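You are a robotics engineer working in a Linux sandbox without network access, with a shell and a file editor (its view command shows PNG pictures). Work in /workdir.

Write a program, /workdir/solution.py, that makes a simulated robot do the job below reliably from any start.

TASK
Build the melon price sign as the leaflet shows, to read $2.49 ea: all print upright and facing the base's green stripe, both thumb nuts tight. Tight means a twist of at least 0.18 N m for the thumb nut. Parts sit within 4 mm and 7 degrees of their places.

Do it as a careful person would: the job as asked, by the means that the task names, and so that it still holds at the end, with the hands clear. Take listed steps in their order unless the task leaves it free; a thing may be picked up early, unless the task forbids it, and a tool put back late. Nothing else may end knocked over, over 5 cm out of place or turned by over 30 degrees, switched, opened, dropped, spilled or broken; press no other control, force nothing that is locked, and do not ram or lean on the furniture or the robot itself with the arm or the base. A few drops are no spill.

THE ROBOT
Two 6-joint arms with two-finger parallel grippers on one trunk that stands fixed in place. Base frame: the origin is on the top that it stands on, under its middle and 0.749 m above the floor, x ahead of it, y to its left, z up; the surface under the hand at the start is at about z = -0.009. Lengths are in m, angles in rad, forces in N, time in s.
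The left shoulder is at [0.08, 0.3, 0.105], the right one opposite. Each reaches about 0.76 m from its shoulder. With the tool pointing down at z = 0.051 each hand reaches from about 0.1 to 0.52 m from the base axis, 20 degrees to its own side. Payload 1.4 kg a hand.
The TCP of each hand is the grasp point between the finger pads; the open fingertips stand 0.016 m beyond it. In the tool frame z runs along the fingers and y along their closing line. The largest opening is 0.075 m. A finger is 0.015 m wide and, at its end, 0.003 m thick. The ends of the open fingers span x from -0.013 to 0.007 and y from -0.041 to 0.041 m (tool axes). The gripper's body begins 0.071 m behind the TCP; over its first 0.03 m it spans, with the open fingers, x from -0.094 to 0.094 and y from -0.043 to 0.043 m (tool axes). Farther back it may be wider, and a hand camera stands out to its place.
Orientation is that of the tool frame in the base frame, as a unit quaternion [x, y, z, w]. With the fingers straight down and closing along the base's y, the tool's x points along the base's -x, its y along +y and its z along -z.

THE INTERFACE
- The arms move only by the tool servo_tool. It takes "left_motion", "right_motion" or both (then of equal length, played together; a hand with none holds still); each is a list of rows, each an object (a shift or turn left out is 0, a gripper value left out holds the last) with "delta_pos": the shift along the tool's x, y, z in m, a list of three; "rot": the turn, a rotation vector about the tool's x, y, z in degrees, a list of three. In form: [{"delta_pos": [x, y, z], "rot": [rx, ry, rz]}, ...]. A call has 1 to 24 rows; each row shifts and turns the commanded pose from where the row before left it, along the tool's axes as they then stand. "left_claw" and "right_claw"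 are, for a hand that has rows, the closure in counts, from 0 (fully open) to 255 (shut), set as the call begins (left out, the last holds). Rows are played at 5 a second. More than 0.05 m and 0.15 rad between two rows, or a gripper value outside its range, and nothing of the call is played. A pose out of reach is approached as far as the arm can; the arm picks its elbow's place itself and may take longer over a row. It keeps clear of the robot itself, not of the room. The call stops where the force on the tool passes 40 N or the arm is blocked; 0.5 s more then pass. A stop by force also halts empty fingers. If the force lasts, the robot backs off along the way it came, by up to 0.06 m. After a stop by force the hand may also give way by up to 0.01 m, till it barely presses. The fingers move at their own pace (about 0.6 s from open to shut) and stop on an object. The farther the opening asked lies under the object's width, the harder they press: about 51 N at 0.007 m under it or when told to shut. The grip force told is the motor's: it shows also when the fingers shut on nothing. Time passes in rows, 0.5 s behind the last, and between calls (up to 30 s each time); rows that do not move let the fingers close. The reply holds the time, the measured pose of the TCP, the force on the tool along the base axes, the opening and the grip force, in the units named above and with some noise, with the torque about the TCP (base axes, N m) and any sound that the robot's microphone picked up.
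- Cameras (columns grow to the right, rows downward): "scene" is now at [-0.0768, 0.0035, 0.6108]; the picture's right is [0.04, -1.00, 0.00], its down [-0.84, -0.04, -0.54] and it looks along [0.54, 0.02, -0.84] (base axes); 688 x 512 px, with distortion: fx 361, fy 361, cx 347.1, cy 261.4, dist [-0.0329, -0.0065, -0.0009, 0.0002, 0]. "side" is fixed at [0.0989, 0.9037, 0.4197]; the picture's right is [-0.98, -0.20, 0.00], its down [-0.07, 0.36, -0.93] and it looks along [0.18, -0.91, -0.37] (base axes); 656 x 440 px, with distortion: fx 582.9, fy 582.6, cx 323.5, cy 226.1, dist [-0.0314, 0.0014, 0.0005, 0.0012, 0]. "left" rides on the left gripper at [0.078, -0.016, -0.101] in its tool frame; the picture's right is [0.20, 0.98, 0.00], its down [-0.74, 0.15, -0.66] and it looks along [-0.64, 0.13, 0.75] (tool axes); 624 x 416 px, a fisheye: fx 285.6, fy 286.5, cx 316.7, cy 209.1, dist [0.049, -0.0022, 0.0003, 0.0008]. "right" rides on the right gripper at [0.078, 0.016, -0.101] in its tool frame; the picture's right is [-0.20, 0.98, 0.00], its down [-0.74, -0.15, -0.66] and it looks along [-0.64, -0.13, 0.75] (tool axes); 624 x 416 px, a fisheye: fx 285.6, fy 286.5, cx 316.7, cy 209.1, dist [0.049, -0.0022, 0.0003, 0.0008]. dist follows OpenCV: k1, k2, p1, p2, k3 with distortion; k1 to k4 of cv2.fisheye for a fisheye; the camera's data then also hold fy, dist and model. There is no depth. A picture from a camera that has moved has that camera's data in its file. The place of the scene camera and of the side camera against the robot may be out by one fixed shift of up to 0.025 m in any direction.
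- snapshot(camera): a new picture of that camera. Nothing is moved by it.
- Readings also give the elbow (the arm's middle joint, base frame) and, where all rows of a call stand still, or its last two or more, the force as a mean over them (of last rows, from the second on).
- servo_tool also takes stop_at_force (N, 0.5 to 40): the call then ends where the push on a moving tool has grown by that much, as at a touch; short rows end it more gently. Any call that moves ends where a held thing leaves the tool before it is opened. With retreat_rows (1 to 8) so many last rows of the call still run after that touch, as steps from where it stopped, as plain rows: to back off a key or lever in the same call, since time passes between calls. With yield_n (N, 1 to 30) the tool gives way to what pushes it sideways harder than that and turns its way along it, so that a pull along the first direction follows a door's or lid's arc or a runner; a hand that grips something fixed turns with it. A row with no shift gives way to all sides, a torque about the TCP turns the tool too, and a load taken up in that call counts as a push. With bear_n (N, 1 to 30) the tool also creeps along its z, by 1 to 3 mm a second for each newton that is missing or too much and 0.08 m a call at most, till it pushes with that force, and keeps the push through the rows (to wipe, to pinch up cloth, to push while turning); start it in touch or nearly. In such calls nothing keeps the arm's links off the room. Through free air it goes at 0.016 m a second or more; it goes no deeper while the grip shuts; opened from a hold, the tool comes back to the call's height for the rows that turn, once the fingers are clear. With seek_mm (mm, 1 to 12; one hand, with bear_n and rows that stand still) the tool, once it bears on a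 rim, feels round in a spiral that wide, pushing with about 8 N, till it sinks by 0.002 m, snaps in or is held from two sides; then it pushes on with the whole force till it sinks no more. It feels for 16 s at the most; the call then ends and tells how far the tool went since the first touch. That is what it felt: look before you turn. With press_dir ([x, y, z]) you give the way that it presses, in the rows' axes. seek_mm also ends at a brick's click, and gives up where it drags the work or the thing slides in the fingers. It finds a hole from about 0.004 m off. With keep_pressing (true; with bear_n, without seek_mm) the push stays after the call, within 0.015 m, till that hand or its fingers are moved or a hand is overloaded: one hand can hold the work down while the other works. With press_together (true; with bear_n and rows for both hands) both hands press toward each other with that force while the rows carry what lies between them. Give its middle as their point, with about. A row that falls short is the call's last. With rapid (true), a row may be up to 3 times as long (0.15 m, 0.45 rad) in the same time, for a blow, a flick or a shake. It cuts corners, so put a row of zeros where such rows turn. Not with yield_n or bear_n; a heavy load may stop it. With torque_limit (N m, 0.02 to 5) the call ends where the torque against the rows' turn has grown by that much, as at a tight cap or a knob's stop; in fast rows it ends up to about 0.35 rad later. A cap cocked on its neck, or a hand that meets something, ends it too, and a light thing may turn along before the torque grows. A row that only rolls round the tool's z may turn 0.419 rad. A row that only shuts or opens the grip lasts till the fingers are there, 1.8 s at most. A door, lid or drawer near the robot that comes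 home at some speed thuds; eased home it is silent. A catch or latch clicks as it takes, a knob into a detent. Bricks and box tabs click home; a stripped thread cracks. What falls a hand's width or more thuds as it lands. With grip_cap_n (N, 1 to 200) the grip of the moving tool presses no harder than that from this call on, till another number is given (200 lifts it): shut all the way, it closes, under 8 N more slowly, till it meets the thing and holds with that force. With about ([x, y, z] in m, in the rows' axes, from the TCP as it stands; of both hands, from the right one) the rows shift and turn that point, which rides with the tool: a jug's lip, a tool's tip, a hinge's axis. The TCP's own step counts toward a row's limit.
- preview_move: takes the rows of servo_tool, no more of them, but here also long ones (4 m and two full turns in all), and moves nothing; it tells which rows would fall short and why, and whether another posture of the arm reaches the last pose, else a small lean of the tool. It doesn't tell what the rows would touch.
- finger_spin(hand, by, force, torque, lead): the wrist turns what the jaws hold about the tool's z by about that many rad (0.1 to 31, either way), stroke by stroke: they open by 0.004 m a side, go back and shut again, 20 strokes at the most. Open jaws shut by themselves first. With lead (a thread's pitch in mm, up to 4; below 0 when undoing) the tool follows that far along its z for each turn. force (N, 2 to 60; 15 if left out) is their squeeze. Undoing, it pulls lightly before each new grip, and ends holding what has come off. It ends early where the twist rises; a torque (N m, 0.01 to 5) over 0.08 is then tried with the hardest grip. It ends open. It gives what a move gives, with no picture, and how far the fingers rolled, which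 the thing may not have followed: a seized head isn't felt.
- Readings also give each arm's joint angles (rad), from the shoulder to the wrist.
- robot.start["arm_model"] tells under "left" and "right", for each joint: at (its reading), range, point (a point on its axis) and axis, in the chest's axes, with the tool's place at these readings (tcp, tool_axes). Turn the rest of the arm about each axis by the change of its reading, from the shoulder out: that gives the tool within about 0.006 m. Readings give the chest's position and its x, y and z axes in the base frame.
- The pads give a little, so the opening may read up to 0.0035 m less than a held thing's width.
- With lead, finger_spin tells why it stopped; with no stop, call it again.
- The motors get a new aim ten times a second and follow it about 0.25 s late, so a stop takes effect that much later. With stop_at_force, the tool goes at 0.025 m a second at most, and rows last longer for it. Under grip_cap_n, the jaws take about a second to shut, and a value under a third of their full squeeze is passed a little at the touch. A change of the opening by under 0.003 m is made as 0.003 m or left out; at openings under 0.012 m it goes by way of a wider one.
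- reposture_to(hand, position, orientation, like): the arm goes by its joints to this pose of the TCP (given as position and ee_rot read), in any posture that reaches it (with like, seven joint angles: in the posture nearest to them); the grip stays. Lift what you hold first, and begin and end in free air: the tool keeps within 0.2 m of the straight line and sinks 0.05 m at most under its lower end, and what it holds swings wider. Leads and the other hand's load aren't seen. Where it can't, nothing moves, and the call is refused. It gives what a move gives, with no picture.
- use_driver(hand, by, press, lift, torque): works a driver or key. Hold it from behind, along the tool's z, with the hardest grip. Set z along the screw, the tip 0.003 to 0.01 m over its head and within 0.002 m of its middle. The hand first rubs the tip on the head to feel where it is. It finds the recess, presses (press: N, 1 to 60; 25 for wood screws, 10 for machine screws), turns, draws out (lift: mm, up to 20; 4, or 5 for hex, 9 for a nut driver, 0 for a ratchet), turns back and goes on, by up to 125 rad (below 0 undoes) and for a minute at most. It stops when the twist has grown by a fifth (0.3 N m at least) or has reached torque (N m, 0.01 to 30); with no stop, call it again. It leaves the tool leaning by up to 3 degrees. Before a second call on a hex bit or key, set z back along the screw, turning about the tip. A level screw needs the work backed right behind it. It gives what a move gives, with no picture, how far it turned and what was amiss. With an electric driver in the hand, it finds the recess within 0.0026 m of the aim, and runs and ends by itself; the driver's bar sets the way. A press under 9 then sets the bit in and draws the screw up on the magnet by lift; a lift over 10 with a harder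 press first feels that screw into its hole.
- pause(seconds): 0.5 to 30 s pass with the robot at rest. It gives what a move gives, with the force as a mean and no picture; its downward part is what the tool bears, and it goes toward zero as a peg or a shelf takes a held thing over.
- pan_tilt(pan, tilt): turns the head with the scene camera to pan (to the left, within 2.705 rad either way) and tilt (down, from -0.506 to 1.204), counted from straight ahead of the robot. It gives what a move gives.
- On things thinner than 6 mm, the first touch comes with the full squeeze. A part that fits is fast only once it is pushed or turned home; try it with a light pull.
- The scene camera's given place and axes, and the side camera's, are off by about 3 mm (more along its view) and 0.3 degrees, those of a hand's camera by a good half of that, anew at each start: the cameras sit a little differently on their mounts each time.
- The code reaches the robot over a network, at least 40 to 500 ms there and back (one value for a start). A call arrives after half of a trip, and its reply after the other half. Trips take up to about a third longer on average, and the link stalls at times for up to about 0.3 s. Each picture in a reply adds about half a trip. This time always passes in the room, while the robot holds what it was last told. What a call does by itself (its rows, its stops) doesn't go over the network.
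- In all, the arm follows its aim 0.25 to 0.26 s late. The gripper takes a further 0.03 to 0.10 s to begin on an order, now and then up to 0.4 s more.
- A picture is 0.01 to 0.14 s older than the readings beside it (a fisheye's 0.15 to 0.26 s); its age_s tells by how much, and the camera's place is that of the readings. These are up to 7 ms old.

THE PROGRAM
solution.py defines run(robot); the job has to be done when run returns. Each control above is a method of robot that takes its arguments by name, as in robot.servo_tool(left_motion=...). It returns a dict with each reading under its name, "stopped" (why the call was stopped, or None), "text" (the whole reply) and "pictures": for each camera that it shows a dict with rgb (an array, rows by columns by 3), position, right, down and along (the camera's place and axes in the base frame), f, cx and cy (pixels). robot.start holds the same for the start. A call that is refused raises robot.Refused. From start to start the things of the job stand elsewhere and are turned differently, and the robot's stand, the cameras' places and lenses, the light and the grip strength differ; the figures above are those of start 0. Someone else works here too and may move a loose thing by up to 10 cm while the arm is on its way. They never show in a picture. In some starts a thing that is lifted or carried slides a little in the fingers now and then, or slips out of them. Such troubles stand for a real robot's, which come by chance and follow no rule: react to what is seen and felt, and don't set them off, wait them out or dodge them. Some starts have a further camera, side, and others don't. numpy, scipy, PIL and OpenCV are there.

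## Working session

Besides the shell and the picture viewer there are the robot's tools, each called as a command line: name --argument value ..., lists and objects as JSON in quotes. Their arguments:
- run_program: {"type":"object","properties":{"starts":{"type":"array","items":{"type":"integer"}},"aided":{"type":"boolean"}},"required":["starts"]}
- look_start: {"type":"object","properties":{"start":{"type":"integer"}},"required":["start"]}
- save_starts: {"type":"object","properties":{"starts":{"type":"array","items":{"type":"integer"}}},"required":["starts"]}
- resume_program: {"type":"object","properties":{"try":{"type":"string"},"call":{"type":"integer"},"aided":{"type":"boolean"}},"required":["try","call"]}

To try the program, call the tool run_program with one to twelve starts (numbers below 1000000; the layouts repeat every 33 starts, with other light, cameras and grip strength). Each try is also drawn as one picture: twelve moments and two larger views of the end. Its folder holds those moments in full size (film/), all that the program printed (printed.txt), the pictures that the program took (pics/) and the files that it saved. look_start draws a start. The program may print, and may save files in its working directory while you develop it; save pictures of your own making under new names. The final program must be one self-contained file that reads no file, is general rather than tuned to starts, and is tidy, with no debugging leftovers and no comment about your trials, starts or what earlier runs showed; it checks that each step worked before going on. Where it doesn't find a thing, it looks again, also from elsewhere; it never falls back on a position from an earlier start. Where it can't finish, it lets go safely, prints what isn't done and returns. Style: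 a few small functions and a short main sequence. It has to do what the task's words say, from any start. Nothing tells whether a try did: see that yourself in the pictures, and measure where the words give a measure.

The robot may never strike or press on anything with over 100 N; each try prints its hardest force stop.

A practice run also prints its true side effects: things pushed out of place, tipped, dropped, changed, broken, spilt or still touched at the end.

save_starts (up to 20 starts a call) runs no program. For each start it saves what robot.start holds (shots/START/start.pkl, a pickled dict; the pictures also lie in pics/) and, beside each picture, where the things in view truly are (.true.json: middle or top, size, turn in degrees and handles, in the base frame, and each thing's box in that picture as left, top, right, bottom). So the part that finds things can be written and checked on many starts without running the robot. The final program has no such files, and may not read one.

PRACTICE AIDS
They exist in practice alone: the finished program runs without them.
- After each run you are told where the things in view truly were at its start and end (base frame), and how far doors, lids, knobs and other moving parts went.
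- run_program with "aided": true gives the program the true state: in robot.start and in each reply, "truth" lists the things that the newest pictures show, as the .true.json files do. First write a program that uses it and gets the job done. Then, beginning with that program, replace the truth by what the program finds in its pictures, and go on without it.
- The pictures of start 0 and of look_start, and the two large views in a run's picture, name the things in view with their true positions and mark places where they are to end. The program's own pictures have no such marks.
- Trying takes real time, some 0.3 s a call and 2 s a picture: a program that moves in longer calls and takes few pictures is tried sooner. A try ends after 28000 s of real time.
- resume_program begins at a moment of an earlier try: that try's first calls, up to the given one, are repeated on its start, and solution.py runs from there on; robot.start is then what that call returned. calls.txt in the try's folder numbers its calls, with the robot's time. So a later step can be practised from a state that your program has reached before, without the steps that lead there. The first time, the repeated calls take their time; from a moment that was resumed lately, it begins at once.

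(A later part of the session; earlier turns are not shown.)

```bash
cd /workdir && cat src/c_belief.py src/d_vision.py
```

```text
# ---------------------------------------------------------------- what is where

class Setback(Exception):
    """A step did not work out and may be tried again."""


class Astray(Setback):
    """Something is not where it was thought to be."""


class Belief:
    """One Gaussian over all uncertain numbers: arm calibration, lenses, poses of things."""

    def __init__(self):
        self.mean, self.cov = np.zeros(0), np.zeros((0, 0))

    def add(self, sigma):
        at = np.arange(len(sigma)) + len(self.mean)
        self.mean, self.cov = np.pad(self.mean, (0, len(at))), np.pad(self.cov, (0, len(at)))
        self.blur(at, np.diag(sigma))
        return at

    def root(self):
        return np.linalg.cholesky(self.cov + 1e-13 * np.eye(len(self.cov)))

    def blur(self, at, noise, keep=1.):
        """Lets the numbers fade to the share keep and adds the columns of noise as new doubt."""
        scale = np.ones(len(self.mean))
        scale[at] = keep
        self.mean, self.cov = self.mean * scale, self.cov * np.outer(scale, scale)
        self.cov[np.ix_(at, at)] += noise @ noise.T


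def doubt(shifts, turns, frame=np.eye(4)):
    """Pose noise in mm and degrees along the axes of a frame."""
    return adjoint(frame) * np.r_[np.multiply(shifts, [MM] * 3), np.multiply(turns, [PI / 180] * 3)]


class Frame:
    """An uncertain pose that rides on its parent."""

    def __init__(self, belief, parent, local, noise):
        self.belief, self.at = belief, belief.add([0] * 6)
        self.attach(parent, local, noise)

    def attach(self, parent, local, noise):
        self.parent, self.rest = parent, local
        self.belief.blur(self.at, noise, keep=0)

    def loosen(self, noise):
        self.belief.blur(self.at, noise)

    def local(self):
        return self.rest @ twist(self.belief.mean[self.at])

    def pose(self):
        return self.parent.pose() @ self.local() if self.parent else self.local()

    def sway(self):
        """The twist of this frame in the room per unit of each uncertain number."""
        J = self.parent.sway() if self.parent else np.zeros((6, len(self.belief.mean)))
        J[:, self.at] = adjoint(self.pose())
        return J


class Thing(Frame):
    def __init__(self, cell, name, shape, parent, local, noise):
        super().__init__(cell.belief, parent, local, noise)
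        self.cell, self.name, self.shape = cell, name, shape
        self.homes, self.fallen, self.unread = [], False, (-1, 1) * (shape is BASE)
        cell.things[name] = self

    def root(self):
        """The thing on the table or in a hand that carries this one."""
        return self.parent.root() if isinstance(self.parent, Thing) else self

    def lost(self):
        return self.middle()[2] < -1

    def middle(self):
        return (self.pose() @ [0, 0, self.shape.size[2] / 2, 1])[:3]

    def reverse(self, axis):
        """Takes the thing to be turned by half a turn about its middle."""
        T = shift(z=self.shape.size[2] / 2) @ turn(axis, PI) @ shift(z=-self.shape.size[2] / 2)
        self.attach(self.parent, self.local() @ T, adjoint(T) @ self.belief.root()[self.at])

    def drift(self, mm, degrees, pose=None, askew=False):
        """Doubt about a thing that may have been pushed along the table, or may even lie askew."""
        size, middle = self.shape.size, shift(z=self.shape.size[2] / 2)
        if askew:
            return doubt(.7 * mm, np.degrees(mm * MM / np.sqrt(size @ size - size ** 2)), middle)
        middle[:3, :3] = (self.pose() if pose is None else pose)[:3, :3].T
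        return doubt([mm, mm, 0], [0, 0, max(degrees, mm * self.fallen * .06 / size.max())], middle)

    def slide(self, mm, degrees):
        """Doubt about a held thing that may have slid and turned between the pads."""
        return doubt([mm, mm / 20, mm], [degrees / 10, degrees, degrees / 10], inv(self.local()) @ PAD)

    def play(self):
        """Doubt about a part that sits loosely in its seat."""
        if self.shape.size[0] > .1:
            return doubt([.7, .7, .2], [.5, .1, .2])
        return doubt([.4, .4, .1], [3 if self.shape.size[1] < .01 else .4, .4, 1.5])

    def solids(self):
        """Its boxes as (pose, half size)."""
        boxes = self.shape.boxes
        return list(zip(self.pose() @ shift(*boxes[:, :3].T), boxes[:, 3:]))


MASSES = np.array([[0, 0, 0, 0], [0, 0, .13, 1.24], [.12, 0, .055, .85], [.05, 0, -.055, .46],
                   [0, 0, 0, .35], [-.005, 0, -.04, .5]])
OFFSET = np.array([.005, .008, .009, .05, .04, .055])
LEVERS = np.array([[0, 0, 0, .24, 0, 0], [0, 0, 0, 0, -.166, .044], [0] * 6])
WOBBLE = np.array([.0015, .0007, .0008, .0015, .0018, .002])
PLAY = np.array([.0027, .0002, 0, .0015, .0025, .0005])
SAG = np.array([0, .001, .0012, .008, .012, 0])
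FRICTION = np.radians([.2, .5, .38, .3, .27, .28])
STILL = {'delta_pos': [0, 0, 0]}


class Arm:
    """One arm: its readings, its commanded pose, and the errors between readings and truth."""

    def __init__(self, cell, hand):
        self.cell, self.hand, belief, start = cell, hand, cell.belief, cell.robot.start
        self.foot = shift(.06, .3 * SIDE[hand])
        self.stand = Frame(belief, None, self.foot @ turn('y', -.015), doubt(1.5, [.25, .4, .2]))
        self.at = belief.add(np.r_[np.zeros(6), WOBBLE, PLAY / 2, SAG / 2, .005, .005, .003])
        belief.blur(np.r_[self.at[:6], self.at[24:]], np.r_[np.eye(6), LEVERS] * OFFSET)
        belief.mean[self.at[12:24]] = np.r_[PLAY, SAG]
        self.q, self.lash, self.bias = np.zeros((3, 6))
        self.read(start)
        self.aim = links(hand, self.q)[-1]
        self.camera = Frame(belief, self, inv(self.aim) @ camera_pose(start['pictures'][hand]),
                            doubt([1.3, 1.3, 2], .2))
        self.lens = belief.add([.003, .8, .8])

    def read(self, reply):
        a, s = reply[self.hand + '_joint angles'], SIDE[self.hand]
        frames = links(self.hand, np.array([-s * a[0], a[1], a[3], a[4], s * (a[5] - PI / 2), s * a[6]]))
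        frames[-1][:3, 3] = reply[self.hand + '_position']
        step = joints_for(self.hand, frames[-1]) - self.q
        self.q = self.q + step
        self.opening = reply[self.hand + '_grip_width']
        self.torque = np.array(reply[self.hand + '_wrist_torque'])
        self.lash = np.clip(self.lash - step / .003, -1, 1)
        centres = np.array([apply(T, m[:3])[0] for T, m in zip(frames, MASSES)])
        load = np.array([np.cross(MASSES[j:, 3] @ (centres[j:] - frames[j][:3, 3]), -9.8 * UP)
                         @ frames[j][:3, AXES[j]] for j in range(6)])
        self.bend = np.hstack([np.eye(6), np.eye(6), np.diag(np.clip(40 * load + self.lash, -1, 1)), np.diag(load)])
        self.wobble(min(1, norm(step) / .5))

    def wobble(self, share):
        """A move renews this share of the errors that differ from one posture to the next."""
        self.cell.belief.blur(self.at[6:12], np.diag(WOBBLE) * (share + .2 * (share > .002)) ** .5, (1 - share) ** .5)

    def miss(self, q):
        """What the true joint angles have over the readings q."""
        errors = self.cell.belief.mean[self.at]
        return self.bend @ errors[:24] + joints_per_shift(self.hand, q) @ errors[24:]

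    def frames(self, q):
        """True link frames at the readings q."""
        root = self.stand.pose() @ inv(self.foot)
        return [root @ T for T in links(self.hand, q + self.miss(q))]

    def joints(self, T):
        """Readings at which the tool truly is at T; out of reach the elbow's is that of a straight arm."""
        q = true = joints_for(self.hand, self.foot @ inv(self.stand.pose()) @ T)
        for _ in range(2 if q.size > 200 else 5):
            q = true - self.miss(q)
        return np.where(true[..., 2:3] > .4, q, true)

    def pose(self):
        return self.frames(self.q)[-1]

    def sway(self):
        J = self.stand.sway()
        J[:, self.at] = jacobian(self.frames(self.q), np.zeros(3)) @ np.c_[self.bend, joints_per_shift(self.hand, self.q)]
        return J

    def balls(self, q, opening):
        """Groups of (centres in the room, radii)."""
        frames = self.frames(q)
        return [(apply(frames[link], balls[:, :3]), balls[:, 3]) for link, balls in arm_balls(self.hand, opening)]

    def other(self):
        return next(arm for arm in self.cell.arms if arm is not self)

    def held(self):
        return next((thing for thing in self.cell.things.values() if thing.parent is self), None)

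    def play(self, rows, **options):
        """Runs rows; tells whether they were all played in full."""
        for i in range(0, len(rows), 24):
            reply = self.cell.robot.servo_tool(**{self.hand + '_motion': rows[i:i + 24]}, **options)
            self.cell.read(reply)
            if reply['stopped'] or 'out of reach' in reply['text']:
                self.aim = links(self.hand, self.q - FRICTION * self.lash * (not reply['stopped']))[-1]
                if reply['stopped'] and 'torque' not in reply['stopped']:
                    raise Setback(reply['stopped'])
                return False
        return True

    def drive(self, path, pace=1., **options):
        """Commands straight joint moves through the points of a path; tells whether they were played in full."""
        rows, here = [], self.q
        for goal in path:
            begin = joints_for(self.hand, self.aim)
            probe = links(self.hand, np.linspace(begin, goal, 9))[-1]
            steps = np.array([untwist(step) for step in inv(probe[:-1]) @ probe[1:]])
            count = 8 * max(norm(steps[:, :3], axis=1).max() / .04, norm(steps[:, 3:], axis=1).max() / .14) / pace
            for T in links(self.hand, np.linspace(begin, goal, int(count) + 2)[1:])[-1]:
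                step, self.aim = untwist(inv(self.aim) @ T), T
                rows.append({'delta_pos': step[:3].tolist(), 'rot': np.degrees(step[3:]).tolist()})
            rows += [STILL] * int(count * pace > 1)
        played = self.play(rows, **options)
        lag = untwist(inv(self.aim) @ links(self.hand, self.q)[-1])
        if norm(lag[:3]) > .03 or norm(lag[3:]) > .2:
            if path[-1] is not here:
                self.drive([self.q])
            self.aim = links(self.hand, self.q)[-1] if path[-1] is here else self.aim
            raise Setback(f'the {self.hand} arm is held back')
        return played

    def grip(self, opening, wait=2):
        self.play([STILL] * wait, **{self.hand + '_claw': int(np.clip(round(255 * (1 - opening / .075)), 0, 255))})


class Cell:
    """The robot and all that is known of the table in front of it."""

    def __init__(self, robot):
        self.robot, self.belief, self.things = robot, Belief(), {}
        self.random = np.random.default_rng(0)
        self.table = Frame(self.belief, None, shift(z=-.006), doubt([0, 0, 4], 0))
        self.arms = [Arm(self, hand) for hand in SIDE]

    def read(self, reply):
        for arm in self.arms:
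            arm.read(reply)

    def solids(self, spared):
        """Boxes of the table, the arms' foot plates and all things but the spared ones."""
        return ([(self.table.pose() @ shift(z=-.1), np.array([2, 2, .1]))]
                + [(arm.foot @ shift(z=-.008), np.array([.04, .1, .01])) for arm in self.arms]
                + [solid for thing in self.things.values() if thing not in spared for solid in thing.solids()])

    def load_of(self, thing):
        """The thing, followed by all that it carries."""
        return [thing] + [part for other in self.things.values() if other.parent is thing for part in self.load_of(other)]


# ---------------------------------------------------------------- measuring with edges

def camera_pose(picture):
    T = shift(*picture['position'])
    T[:3, :3] = Rotation.from_matrix(np.transpose([picture[k] for k in ('right', 'down', 'along')])).as_matrix()
    return T


def hidden(eye, points, thing, own):
    """Which points the thing hides from the eye; own marks those that lie on the thing itself."""
    found = np.zeros(len(points), bool)
    for T, half in thing.solids():
        origin, rays = (eye - T[:3, 3]) @ T[:3, :3], (points - eye) @ T[:3, :3] + 1e-12
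        a, b = (-half + 2e-4 - origin) / rays, (half - 2e-4 - origin) / rays
        enter, leave = np.minimum(a, b).max(1), np.maximum(a, b).min(1)
        found |= (0 < enter) & (enter < leave) & (np.where(own, leave, enter) < 1)
    return found


class View:
    """What a hand's camera is expected to show from where it is now."""

    def __init__(self, arm):
        self.arm, self.cell = arm, arm.cell
        self.data = arm.cell.robot.start['pictures'][arm.hand]
        self.postures = [(other.q, other.bend) for other in self.cell.arms]
        self.covers, self.eye = list(self.robot_covers()), arm.camera.pose()[:3, 3]

    def __enter__(self):
        """Within a with block the arms count as standing where they stood for this view."""
        now = [(other.q, other.bend) for other in self.cell.arms]
        for other, (other.q, other.bend) in zip(self.cell.arms, self.postures):
            other.wobble(1)
        self.postures = now
        return self

    def __exit__(self, *error):
        self.__enter__()

    def project(self, points):
        """Pixels of points given in the camera's frame."""
        zoom, dx, dy = self.cell.belief.mean[self.arm.lens]
        r = np.hypot(points[..., 0], points[..., 1]) + 1e-12
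        angle = np.arctan2(r, points[..., 2])
        scale = self.data['f'] * (1 + zoom) * angle * np.polyval([*self.data['dist'][::-1], 1], angle ** 2) / r
        return points[..., :2] * scale[..., None] + [self.data['cx'] + dx, self.data['cy'] + dy]

    def rays(self, pixels):
        """Directions in the camera's frame in which the pixels look."""
        offsets, table = (pixels - [self.data['cx'], self.data['cy']]) / self.data['f'], np.linspace(0, 1.4, 100)
        r = norm(offsets, axis=1) + 1e-9
        angle = np.interp(r, table * np.polyval([*self.data['dist'][::-1], 1], table ** 2), table)
        return np.c_[offsets * (np.sin(angle) / r)[:, None], np.cos(angle)]

    def robot_covers(self):
        """For the lens rim and each piece of the robot: the pixels it covers, and its bounding planes on the near side."""
        rim = np.ones(self.data['rgb'].shape[:2], np.uint8)
        cv2.circle(rim, (round(self.data['cx']), round(self.data['cy'])), round(1.14 * self.data['f']), 0, -1)
        rim[[0, -1]] = rim[:, [0, -1]] = 1
        yield rim, np.zeros((0, 3)), np.zeros(0)
        for arm in self.cell.arms:
            frames = inv(self.arm.camera.pose()) @ arm.frames(arm.q)
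            for link, balls in arm_balls(arm.hand, arm.opening):
                points = apply(frames[link], (balls[:, None, :3] + balls[:, None, 3:] * SPHERE).reshape(-1, 3))
                normals = SPHERE @ frames[link][:3, :3].T
                bounds = (points @ normals.T).max(0)
                points = points[points[:, 2] > np.maximum(.3 * norm(points, axis=1), .035)]
                if len(points) > 2:
                    hull = cv2.convexHull(self.project(points).round().astype(np.int32))
                    cover = cv2.polylines(cv2.fillConvexPoly(np.zeros_like(rim), hull, 1), [hull], True, 1, 4)
                    yield cover, normals[bounds < 0], bounds[bounds < 0] + .006 * (arm is self.arm and arm.opening < .008)

    def pixels(self, points):
        """Pixels of points of the room, and whether the robot leaves them in sight."""
        local = apply(inv(self.arm.camera.pose()), points)
        pixels, seen = self.project(local), np.ones(local.shape[:-1], bool)
        index = np.clip(pixels, 0, np.array(self.data['rgb'].shape[1::-1]) - 1).astype(int)
        for cover, normals, bounds in self.covers:
            covered = seen & (cover[index[..., 1], index[..., 0]] > 0)
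            seen[covered] = (local[covered] @ normals.T > bounds - .001).any(1)
        return pixels, seen

    def in_sight(self, thing, points):
        """Pixels of points given in the thing's frame, and whether nothing but the thing itself hides them."""
        points = apply(thing.pose(), points)
        pixels, seen = self.pixels(points)
        for other in self.cell.things.values():
            seen &= (other is thing) | ~hidden(self.eye, points.reshape(-1, 3), other, False).reshape(seen.shape)
        return pixels, seen

    def edges(self, things):
        """Visible edge samples: pixel, normal, kind, edge number, owner, pixel shift per uncertain number."""
        camera, camera_sway, found = self.arm.camera.pose(), self.arm.camera.sway(), []
        to_camera, eye = inv(camera), camera[:3, 3]
        for owner, thing in enumerate(things):
            T, edges = thing.pose(), thing.shape.edges
            points = apply(T, edges[:, :3])
            facing = (edges[:, 6:12].reshape(-1, 2, 3) @ ((eye - points) @ T[:3, :3])[..., None])[..., 0] > 0
            pixels, keep = self.pixels(points)
            keep &= facing.any(1) & ~(facing.all(1) & (edges[:, 12] == ROUND))
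            along = self.project(apply(to_camera @ T, edges[:, :3] + edges[:, 3:6])) - pixels
            length = norm(along, axis=1) + 1e-9
            grain = np.hypot(1, .08 / norm(points - eye, axis=1))
            keep &= np.diff(np.floor(np.cumsum(np.minimum(length / grain / (2 if thing.parent in self.cell.arms else 3.5), 1) * keep)), prepend=0) > 0
            points, pixels, normals = points[keep], pixels[keep], (along[:, ::-1] * [-1, 1] * (grain / length)[:, None])[keep]
            nudged = self.project(apply(to_camera, points[:, None] + 1e-5 * np.eye(3))) - pixels[:, None]
            slope = (nudged @ normals[..., None])[..., 0] / 1e-5
            H = np.c_[slope, np.cross(points, slope)] @ (thing.sway() - camera_sway)
            H[:, self.arm.lens] = np.c_[((pixels - [self.data['cx'], self.data['cy']]) * normals).sum(1), normals]
            found.append(np.c_[points, pixels, normals, edges[keep, 12:], np.full(len(H), owner), H / grain[keep, None] ** 2])
        found = np.vstack(found)
        for thing in self.cell.things.values():
            if len(found):
                found = found[~hidden(eye, found[:, :3], thing, thing in things and found[:, 9] == things.index(thing))]
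        return found[:, 3:5], found[:, 5:7], *found[:, 7:10].T.astype(int), found[:, 10:]


SPHERE = np.array([p / norm(p) for p in itertools.product((-1, 0, 1), repeat=3) if any(p)])


def best_fit(A, offsets, weights, starts, widths):
    """Soft matching of predicted edges to candidate offsets from many starts; returns the best."""
    for width in widths:
        pull = weights * np.exp(-.5 * ((offsets - (starts @ A.T)[..., None]) / width) ** 2)
        total = pull.sum(2) + .15
        trust, target = 1 - .15 / total, (pull * offsets).sum(2) / total
        stiffness = max(2 * width, 1) ** 2 * np.eye(A.shape[1]) + (A.T * trust[:, None]) @ A
        starts = np.linalg.solve(stiffness, (target @ A)[..., None])[..., 0]
    best = np.argmax(np.log(total).sum(1) - (starts ** 2).sum(1))
    return starts[best], trust[best], target[best] / (trust[best] + 1e-9)


class Photo(View):
    """A new picture of a hand's camera."""

    def __init__(self, arm):
        arm.cell.read(arm.cell.robot.pause(seconds=.5))
        super().__init__(arm)
        self.rgb = arm.cell.robot.snapshot(camera=arm.hand)['pictures'][arm.hand]['rgb']
        self.light = cv2.GaussianBlur(255 * (self.rgb.astype(np.float32) / 255) ** 2.2, (0, 0), .6)
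        self.expected, self.found, self.surprise = collections.Counter(), collections.Counter(), 0

    def colours(self, thing, points):
        """Colours at rows of points of the thing, and whether these are in sight."""
        pixels, seen = self.in_sight(thing, points)
        return log_colours(sample(cv2.GaussianBlur(self.rgb, (3, 3), .7), pixels)) - self.arm.wood, seen

    def contrasts(self, pixels, normals, kinds, reach):
        """Offsets and weights of the strongest steps in colour along each normal."""
        steps = np.arange(-reach - 1.5, reach + 1.6, .5)
        lines = pixels[:, None] + steps[:, None] * normals[:, None]
        side = normals[:, None, ::-1] * [1, -1]
        colour = np.mean([cv2.remap(self.light, (lines + k * side).astype(np.float32), None, cv2.INTER_LINEAR,
                                    borderMode=cv2.BORDER_REPLICATE) for k in range(-2, 3)], 0)
        change = colour[:, 2:] - colour[:, :-2]
        size = np.sqrt((change ** 2).mean(2)) * ((kinds[:, None] != HOLE) | (change.sum(2) > 0))
        a, b, c = size[:, :-2], size[:, 1:-1], size[:, 2:]
        strength = ((b > a) & (b >= c)) * b / np.sqrt(colour[:, 2:-2].mean(2) + 20)
        offsets = steps[2:-2] + np.clip(.25 * (a - c) / np.minimum(a - 2 * b + c, -1e-6), -1, 1)
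        best = np.arange(len(pixels))[:, None], np.argsort(-strength, 1)[:, :6 if reach > 5 else 2]
        return offsets[best], strength[best] ** 3 / (strength[best] ** 3 + .027)

    def match(self, things, least=.55):
        """Fits the edges of things to the picture; the belief keeps the fit if enough of them are there."""
        belief = self.cell.belief
        pixels, normals, kinds, numbers, owners, H = self.edges(things)
        if len(H) < 10:
            return 0
        prior, root = belief.mean, belief.root()
        widest = min(36, 3 * np.percentile(norm(H @ root, axis=1), 90) + 3)
        z = np.zeros(len(prior))
        for stage, reach in enumerate([r for r in (widest, widest / 4, widest / 10) if r > 2.5] + [2]):
            if stage:
                belief.mean = prior + root @ z
                pixels, normals, kinds, numbers, owners, H = self.edges(things)
                belief.mean = prior
                if len(H) < 10:
                    return 0
            A = H @ root
            offsets, weights = self.contrasts(pixels, normals, kinds, reach)
            offsets += (A @ z)[:, None]
            some = slice(None, None, 1 + len(A) // 250 * (reach > 4))
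            power, modes = (part[..., -24:] for part in np.linalg.eigh(A.T @ A / len(A)))
            scatter = self.cell.random.normal(size=(80 if reach > 10 else 25 if reach > 4 else 1, 24))
            scatter[0] = 0
            starts = z @ modes + scatter / np.sqrt(1 + bool(stage) * np.abs(power) * (4 / reach) ** 2)
            widths = np.geomspace(max(reach / 4.5, .8), max(reach / 24, .7), 8 if reach > 4 else 4)
            fit, trust, target = best_fit(A[some] @ modes, offsets[some], weights[some], starts, widths)
            z = modes @ fit
        worth = 1 / np.sqrt(3 + np.bincount(numbers)[numbers])
        for owner, thing in enumerate(things):
            self.expected[thing], self.found[thing] = worth @ (owners == owner), worth @ ((owners == owner) & (trust > .5))
        share, self.surprise = np.average(trust > .5, weights=worth), z @ z
        if share > least:
            weight = trust / (.2 + .06 * np.bincount(numbers, trust)[numbers])
            spread = inv(np.eye(len(z)) + A.T * weight @ A)
            belief.mean, belief.cov = prior + root @ spread @ (A.T * weight @ target), root @ spread @ root.T
        return share

    def share(self, thing):
        return self.found[thing] / max(self.expected[thing], 3)

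    def lacks(self, thing):
        return self.expected[thing] > 8 and self.share(thing) < .4

    def match_loosely(self, thing, things, noise):
        """Like match, but lets the thing have moved by the noise where that explains clearly more edges."""
        belief, outcomes = self.cell.belief, []
        prior = belief.mean, belief.cov
        for loose in (False, True):
            belief.mean, belief.cov = prior
            thing.loosen(noise * loose)
            share = self.match(things)
            count = sum(self.expected[t] for t in things)
            missing = (1 - share) * count + loose * (.07 * count + 1.5) + .3 * self.surprise
            if not loose or (share > .6 and count > .7 * outcomes[0][1]):
                outcomes.append((missing, count, belief.mean, belief.cov, self.expected.copy(), self.found.copy()))
            if share > .88 or count < 8:
                break
        _, _, belief.mean, belief.cov, self.expected, self.found = min(outcomes, key=lambda outcome: outcome[0])
        if len(outcomes) > 1 and outcomes[1][0] < outcomes[0][0]:
            note('   moved', thing.name, np.array([o[:2] for o in outcomes]).ravel(), 1000 * (belief.mean - prior[0])[thing.at])

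    def match_ends(self, thing):
        """Slides the strip along itself onto its lime colour; edges tell little about that."""
        (length, depth, height), belief = thing.shape.size, self.cell.belief
        x, shifts, eye = np.arange(-170, 171) * MM, np.arange(-45, 46) * MM, apply(inv(thing.pose()), self.eye)[0]
        colours, seen = self.colours(thing, np.stack(np.broadcast_arrays(x, [[-MM], [0], [MM]], height / 2), -1))
        overhang = np.abs(x - eye[0]) / max(abs(2 * eye[1] / depth), abs(2 * eye[2] / height - 1), 1)
        votes = seen.all(0) * np.clip(limeness(colours).max(0) / .12 - 1.8, -1, 1)
        scores = (np.abs(x - shifts[:, None]) < length / 2 + overhang) @ votes - .2 * np.abs(shifts) / MM
        if scores.max() > max(scores[45] + 2, 35) and self.share(thing) > .55:
            note('   ends', thing.name, shifts[np.argmax(scores)] * 1000, scores.max(), scores[45])
            thing.loosen(doubt([2, 0, 0], 0))
            belief.mean[thing.at[0]] += shifts[np.argmax(scores)]
            self.match([thing])

    def match_all(self):
        roots = [thing for thing in self.cell.things.values() if thing.root() is thing]
        sizes = {thing: len(self.edges(self.cell.load_of(thing))[0]) for thing in roots}
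        for thing in sorted(filter(sizes.get, roots), key=sizes.get, reverse=True):
            if thing.parent in self.cell.arms:
                self.match_loosely(thing, [thing], thing.slide(3, 4))
            else:
                thing.loosen(thing.drift(.2, .03))
                self.match_loosely(thing, self.cell.load_of(thing), thing.drift(4, 2, askew=thing.fallen))
            for part in self.cell.load_of(thing)[1:]:
                if part.shape in (POST, BAR) and self.expected[part] > 8 and self.share(part) < .7:
                    self.match_loosely(part, [part], 5 * part.play())
        return self


def look(arm, sought=None):
    """Takes a picture and corrects the belief with all known things that it shows; searches wider for a sought one."""
    photo = Photo(arm).match_all()
    if sought and photo.lacks(sought) and sought.root().parent is arm.cell.table:
        photo.match_loosely(sought.root(), arm.cell.load_of(sought.root()), sought.root().drift(12, 3))
    if sought and sought.shape is STRIP:
        photo.match_ends(sought)
    return photo


def common_spots(photos):
    """Spots seen in two pictures: the numbers of both pictures and the two rays."""
    sift, matcher, spots, pairs = cv2.SIFT_create(1200, contrastThreshold=.02), cv2.BFMatcher(), [], []
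    for photo in photos:
        keys, looks = sift.detectAndCompute(photo.rgb, 1 - np.max([cover for cover, *_ in photo.covers], 0))
        spots.append((photo.rays(np.reshape([key.pt for key in keys], (-1, 2))), looks))
    for (i, (rays, looks)), (j, (other_rays, other_looks)) in itertools.combinations(enumerate(spots), 2):
        if min(len(rays), len(other_rays)) > 2:
            forth, back = ({a.queryIdx: a.trainIdx for a, b in matcher.knnMatch(*two, 2) if a.distance < .72 * b.distance}
                           for two in ((looks, other_looks), (other_looks, looks)))
            found = [np.r_[i, j, rays[a], other_rays[b]] for a, b in forth.items()
                     if back.get(b) == a and rays[a] @ other_rays[b] < .9999]
            pairs += found[::1 + len(found) // 40]
    pairs = np.reshape(pairs, (-1, 8))
    return pairs[:, :2].T.astype(int), np.array([pairs[:, 2:5], pairs[:, 5:]])


def align_cameras(photos):
    """Corrects the calibration of the arms so that the rays to a spot from different pictures meet."""
    belief, (numbers, rays) = photos[0].cell.belief, common_spots(photos)
    prior, root = belief.mean, belief.root()
    z = np.zeros(len(prior))
    for width in np.geomspace(.08, .005, 16):
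        poses, sways = [], []
        for photo in photos:
            with photo:
                poses.append(photo.arm.camera.pose())
                sways.append(photo.arm.camera.sway() @ root)
        poses, sways = np.array(poses)[numbers], np.array(sways)[numbers]
        (a, b), eyes = (poses[..., :3, :3] @ rays[..., None])[..., 0], poses[..., :3, 3]
        moments = np.cross(eyes, [a, b])
        scale = norm(np.cross(eyes[1] - eyes[0], [a, b]), axis=(0, 2))
        miss = (a * moments[1] + b * moments[0]).sum(1) / scale
        slope = np.c_[np.cross(b, a), np.cross(moments[1], a) + np.cross(b, moments[0])] / scale[:, None]
        A = (slope[:, None] @ (sways[1] - sways[0]))[:, 0]
        weight = 1e4 / (1 + (miss / width) ** 4)
        spread = inv(np.eye(len(z)) + A.T * weight @ A)
        z = spread @ (A.T * weight @ (A @ z - miss))
        belief.mean = prior + root @ z
    belief.cov = root @ spread @ root.T
```

```bash
cd /workdir && cat dev/f2.py dev/lib.py dev/hooks.py dev/m3.py dev/faces.py; ls; ls tries 2>/dev/null | tail -30
```

```text
from lib import *
import lib
np.set_printoptions(precision=0)
# f2.py run:thing:truthname:afterpic  -> search for a fallen thing in the next survey
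def one(a):
    run,name,n0,*X=a.split(':');start,S=shots(run);n0=int(n0)
    sv=lambda k:abs(S[k][1]['arms'][S[k][0]=='right']['q'][1:4]-[-.3,1.45,1.48]).max()<.08
    while not(sv(n0) and sv(n0+1)): n0+=1
    n1=n0
    while n1<len(S) and sv(n1) and n1<n0+14: n1+=1
    cell=thaw(start,S[n0][1]);P=[];cell.top=np.uint8((GRID[...,0]>-.05)&(GRID[...,0]<.7))
    for h,st,tr,f in S[n0:n1]:
        for x,d in zip(cell.arms,st['arms']): x.__dict__.update(d)
        P.append(photo_of(cell,h,f))
    L=[];lib.note=lambda *a:a[0]=='choose' and L.append(a[2:]);lib.close_ups=lambda *a:[]
    t=cell.things[name];t.attach(cell.table,AWAY,doubt(0,0));t.fallen=True;t0=time.time();ok=search(P,t)
    X=np.array(eval(X[0]))/1000 if X else t.middle()
    def d(p):
        with p: return norm(p.eye-X)+(~p.pixels(X+.04*SPHERE)[1]).mean()
    p=min(P,key=d)
    with p: print('colour',100*(log_colours(sample(p.rgb,p.pixels(X[None,None]+[[[0,0,0],[.01,.01,0],[-.01,.01,0]]])[0]))-p.arm.wood).ravel())
    with p: u=p.pixels(X[None])[0][0]*2;im=cv2.getRectSubPix(overlay(p,2,False),(440,360),tuple(map(float,u)))[::-1,::-1]
    print(a,n1-n0,ok,'%ds'%(time.time()-t0),L,t.middle()*1000,t.pose()[2,:3]*100,flush=True);return im
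from multiprocessing import Pool
save('g.png',mont(Pool(2).map(one,sys.argv[1:],1),4))
import os; os.environ['OMP_NUM_THREADS']='1'; os.environ['OPENBLAS_NUM_THREADS']='1'
import sys,glob,pickle,json,time; sys.path.insert(0,'/workdir/dev')
from mont import load,truth,mont,save,crop
for _f in sorted(glob.glob('/workdir/src/*.py')): exec(compile(open(_f).read(),_f,'exec'))
np.set_printoptions(precision=2,suppress=True,linewidth=170)
cv2.setNumThreads(1)
def note(*a): pass
class Fake:
    class Refused(Exception): pass
    def __init__(s,n): s.start=load(n) if isinstance(n,int) else n
def shots(run):
    d=glob.glob(f'/workdir/runs/{run}')[0];out=[]
    with open(d+'/shots.pkl','rb') as f:
        while f.peek(1): out.append(pickle.load(f))
    files=sorted((x for x in glob.glob(d+'/pics/*.png') if not os.path.basename(x).startswith('000')),key=lambda x:int(os.path.basename(x).split('_')[0]))[-len(out):]
    return pickle.load(open(d+'/start.pkl','rb')),[o+(f,) for o,f in zip(out,files)]
def thaw(start,st):
    n0=len(Cell(Fake(start)).belief.mean)
    if (len(st['mean'])-n0)%6==0 and not st.get('v'):
        ins=[36,75];st=dict(st,mean=np.insert(st['mean'],np.repeat(ins,3),0),cov=np.insert(np.insert(st['cov'],np.repeat(ins,3),0,0),np.repeat(ins,3),0,1),things=[t[:4]+(t[4]+6,) for t in st['things']]);Arm.wood=np.array([.2,-.3,4.8])
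    cell=Cell(Fake(start));by={a.hand:a for a in cell.arms};by['table']=cell.table
    for n,s,p,rest,at in st['things']: by[n]=Thing(cell,n,globals()[s],None,rest,doubt(0,0));by[n].at=at
    for n,s,p,rest,at in st['things']: by[n].parent=by[p]
    for a,d in zip(cell.arms,st['arms']): a.__dict__.update(d);a.camera.rest=d['mount']
    cell.belief.mean,cell.belief.cov=st['mean'].copy(),st['cov'].astype(float)
    return cell
def photo_of(cell,hand,file):
    arm=cell.arms[hand=='right'];cell.robot.pause=lambda **k:None;rd=cell.read;cell.read=lambda r:None
    cell.robot.snapshot=lambda camera:{'pictures':{camera:{'rgb':cv2.imread(file)[...,::-1].copy()}}}
    p=Photo(arm);cell.read=rd;return p
def overlay(p,k=2,mask=True):
    im=(255*(p.rgb/255.)**.7).astype(np.uint8)
    im=cv2.resize(im,None,fx=k,fy=k,interpolation=cv2.INTER_CUBIC)
    if mask: cv2.drawContours(im,[c*k for c in cv2.findContours(1-np.max([c[0] for c in p.covers],0),1,1)[0]],-1,(0,0,255))
    if p.cell.things:
        for u in p.edges(list(p.cell.things.values()))[0]:
            x,y=((u+.5)*k-.5).round().astype(int);im[y:y+2,x:x+2]=(255,0,255)
    return im
def survey_of(run):
    """A fresh cell with the survey pictures of a run."""
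    start,S=shots(run);cell=Cell(Fake(start));P=[]
    for k,(h,st,tr,f) in enumerate(S[:16]):
        for a,d in zip(cell.arms,st['arms']): a.__dict__.update(d)
        P.append(photo_of(cell,h,f))
        if k<2: rd=cell.read;cell.read=lambda r:None;calibrate_camera(P.pop().arm);cell.read=rd
    return cell,P,S


# ---- development hooks
import pickle, time
np.set_printoptions(precision=1, suppress=True, linewidth=200)
LOG = open('log.txt', 'w'); CELL = []; NPIC = [0]; TRUTH = {}
def note(*a):
    print('%4.0f' % (CELL[0].last['time'] if CELL else 0), *[('%.2f' % x if isinstance(x, float) else x) for x in a], file=LOG, flush=True)
_read = Cell.read
def read_(self, reply):
    self.last = reply; CELL[:] = [self]; _read(self, reply)
Cell.read = read_
def freeze(cell):
    names = {id(a): a.hand for a in cell.arms}; names.update({id(t): n for n, t in cell.things.items()}); names[id(cell.table)] = 'table'
    shapes = {id(v): k for k, v in globals().items() if isinstance(v, Shape)}
    return dict(v=1, mean=cell.belief.mean.copy(), cov=cell.belief.cov.astype(np.float64), time=cell.last['time'], calls=cell.robot.calls,
        things=[(n, shapes[id(t.shape)], names[id(t.parent)], t.rest, t.at) for n, t in cell.things.items()],
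        arms=[{k: getattr(a, k) for k in ('q', 'lash', 'bias', 'aim', 'bend', 'opening', 'wood') if hasattr(a, k)} | dict(mount=a.camera.rest) for a in cell.arms])
class Spy:
    def __init__(s, robot): s.r, s.start, s.Refused, s.calls = robot, robot.start, robot.Refused, 0
    def __getattr__(s, name):
        def call(**kw):
            r = getattr(s.r, name)(**kw); s.calls += 1
            if r.get('stopped'): note('STOP', r['stopped'])
            for l in r.get('text', '').split('\n'):
                if l.strip() and 'joints allow' not in l and not l.startswith(('time', 'left_', 'right_', 'chest', 'head ', 'taken', 'stops so far')): note(l[:200])
            if name == 'snapshot':
                NPIC[0] += 1
                for t in r.get('truth', []): TRUTH[t['name']] = t
                with open('shots.pkl', 'ab') as f: pickle.dump((kw['camera'], freeze(CELL[0]), r.get('truth')), f)
            return r
        return call
_look = look
def look(arm, *a, **k):
    before = arm.pose(); t = time.process_time(); p = _look(arm, *a, **k)
    note('  pic', NPIC[0], arm.hand[0], untwist(inv(before) @ arm.pose())[:3] * 1000, ' '.join('%s:%d/%d' % (x.name.replace(' ', '')[-7:], p.found[x], p.expected[x]) for x in p.expected if p.expected[x] > 4 and (p.share(x) < .5 or x.parent in arm.cell.arms or x.name == 'base')))
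    return p
_plan = plan
def plan(cell, job):
    t = time.process_time(); c = _plan(cell, job)
    note('PLAN', job.part.name, 'call', cell.robot.calls, [(a.hand, (G @ PAD)[[0, 2], 3].round(3).tolist(), round(np.degrees(np.arctan2(G[2, 0], -G[2, 2])))) for a, G, w in c[:1 if c[-1] is cell.table else 9]] + [('T', 0, '')] * (c[-1] is cell.table), time.process_time() - t)
    return c
def from_truth(cell):
    by = collections.defaultdict(list)
    for t in cell.robot.start['truth']: by[t['name']].append(shift(*t['centre'][:2]) @ turn('z', np.radians(t['yaw'])))
    flat = doubt([6, 6, 0], [0, 0, 1.5])
    add = lambda n, s, T: Thing(cell, n, s, cell.table, T, flat)
    add('base', BASE, by['sign base'][0]); add('cross bar', BAR, by['cross bar'][0])
    for i in (1, 2): add(f'nut {i}', NUT, by['thumb nut'][i - 1])
    h = add('tile holder', TILE_HOLDER, by['dollar tile'][0] @ shift(.027, .035))
    for i, n in enumerate('9 $ 7 2. 5 ea 4 3.'.split()):
        Thing(cell, 'tile ' + n, TILE, h, shift((i % 4 - 1.5) * .054, *((-.035, .006) if i < 4 else (.035, .038))), doubt(.3, .5))
    h = add('post holder', POST_HOLDER, by['star topper'][0] @ shift(-.028))
    for n, s, x, z in (('post 1', POST, -.102, .005), ('post 2', POST, -.042, .005), ('star topper', STAR, .028, .015), ('melon topper', MELON, .11, .015)):
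        Thing(cell, n, s, h, shift(x, 0, z), doubt(.4, .3))
    h = add('panel holder', PANEL_HOLDER, by['name panel'][0] @ shift(0, -.025))
    Thing(cell, 'name panel', PANEL, h, shift(0, .025, .004), doubt(.4, .3))
    S = by['origin strip'][0]
    if norm((inv(h.local()) @ S)[:2, 3] - [0, -.025]) < .006: Thing(cell, 'origin strip', STRIP, h, shift(0, -.025, .008), doubt(.4, .3))
    else: add('origin strip', STRIP, S)
def begin(robot):
    st = {k: v for k, v in robot.start.items()}; pickle.dump(st, open('start.pkl', 'wb'))
    cell = Cell(Spy(robot)); cell.read(robot.start); return cell
def resume(robot, run, pic):
    """Goes on from the belief saved with a picture of an earlier try."""
    f = open(f'/workdir/runs/{run}/shots.pkl', 'rb')
    for _ in range(pic): _, st, _ = pickle.load(f)
    now = robot.start; spy = Spy(robot); spy.start = pickle.load(open(f'/workdir/runs/{run}/start.pkl', 'rb')); pickle.dump(spy.start, open('start.pkl', 'wb'))
    cell = Cell(spy); by = {a.hand: a for a in cell.arms}; by['table'] = cell.table; spy.calls = st['calls']
    for n, s, p, rest, at in st['things']: by[n] = Thing(cell, n, globals()[s], None, rest, doubt(0, 0)); by[n].at = at
    for n, s, p, rest, at in st['things']: by[n].parent = by[p]
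    for a, d in zip(cell.arms, st['arms']): a.__dict__.update(d); a.camera.rest = d['mount']
    cell.belief.mean, cell.belief.cov = st['mean'], st['cov']; cell.read(robot.pause(seconds=.5))
    return cell
_run = run
def run(robot):
    pickle.dump(dict(robot.start), open('start.pkl', 'wb')); _init = Cell.__init__
    def init(s, r): _init(s, r); s.last = r.start; CELL[:] = [s]
    Cell.__init__ = init; _run(Spy(robot))
from lib import *
# best front and back views of each printed part in a run
run=sys.argv[1];start,S=shots(run);best={}
for n,(h,st,tr,f) in enumerate(S):
    if n<17 or n%2: continue
    cell=thaw(start,st);v=View(cell.arms[h=='right'])
    for name in ['tile $','tile 2.','tile 4','tile 9','tile ea','origin strip','name panel','melon topper','star topper']:
        t=cell.things[name];e=apply(inv(t.pose()),v.eye)[0];side=np.sign(e[1]);d=abs(e[1])/norm(e)**2
        if d>best.get((name,side),(1,))[0]:
            w=d*v.in_sight(t,face_of(t.shape,side,.006))[1].mean()**4
            if w>best.get((name,side),(0,))[0]: best[name,side]=(w,n)
can=np.zeros((420,1300,3),np.uint8);x={-1:0,1:0}
for (name,side),(w,n) in sorted(best.items()):
    h,st,tr,f=S[n];cell=thaw(start,st);p=photo_of(cell,h,f).match_all();t=cell.things[name]
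    im=sample(p.rgb,p.in_sight(t,face_of(t.shape,side,MM/1.5))[0]).astype(np.uint8);y=int(side>0)*130;can[y:y+im.shape[0],x[side]:x[side]+im.shape[1]]=im;x[side]+=im.shape[1]+6
save('g.png',can[:240])
dev
ed
lg
mk.sh
nut
pics
runs
shots
solution.py
src
start0
view
```

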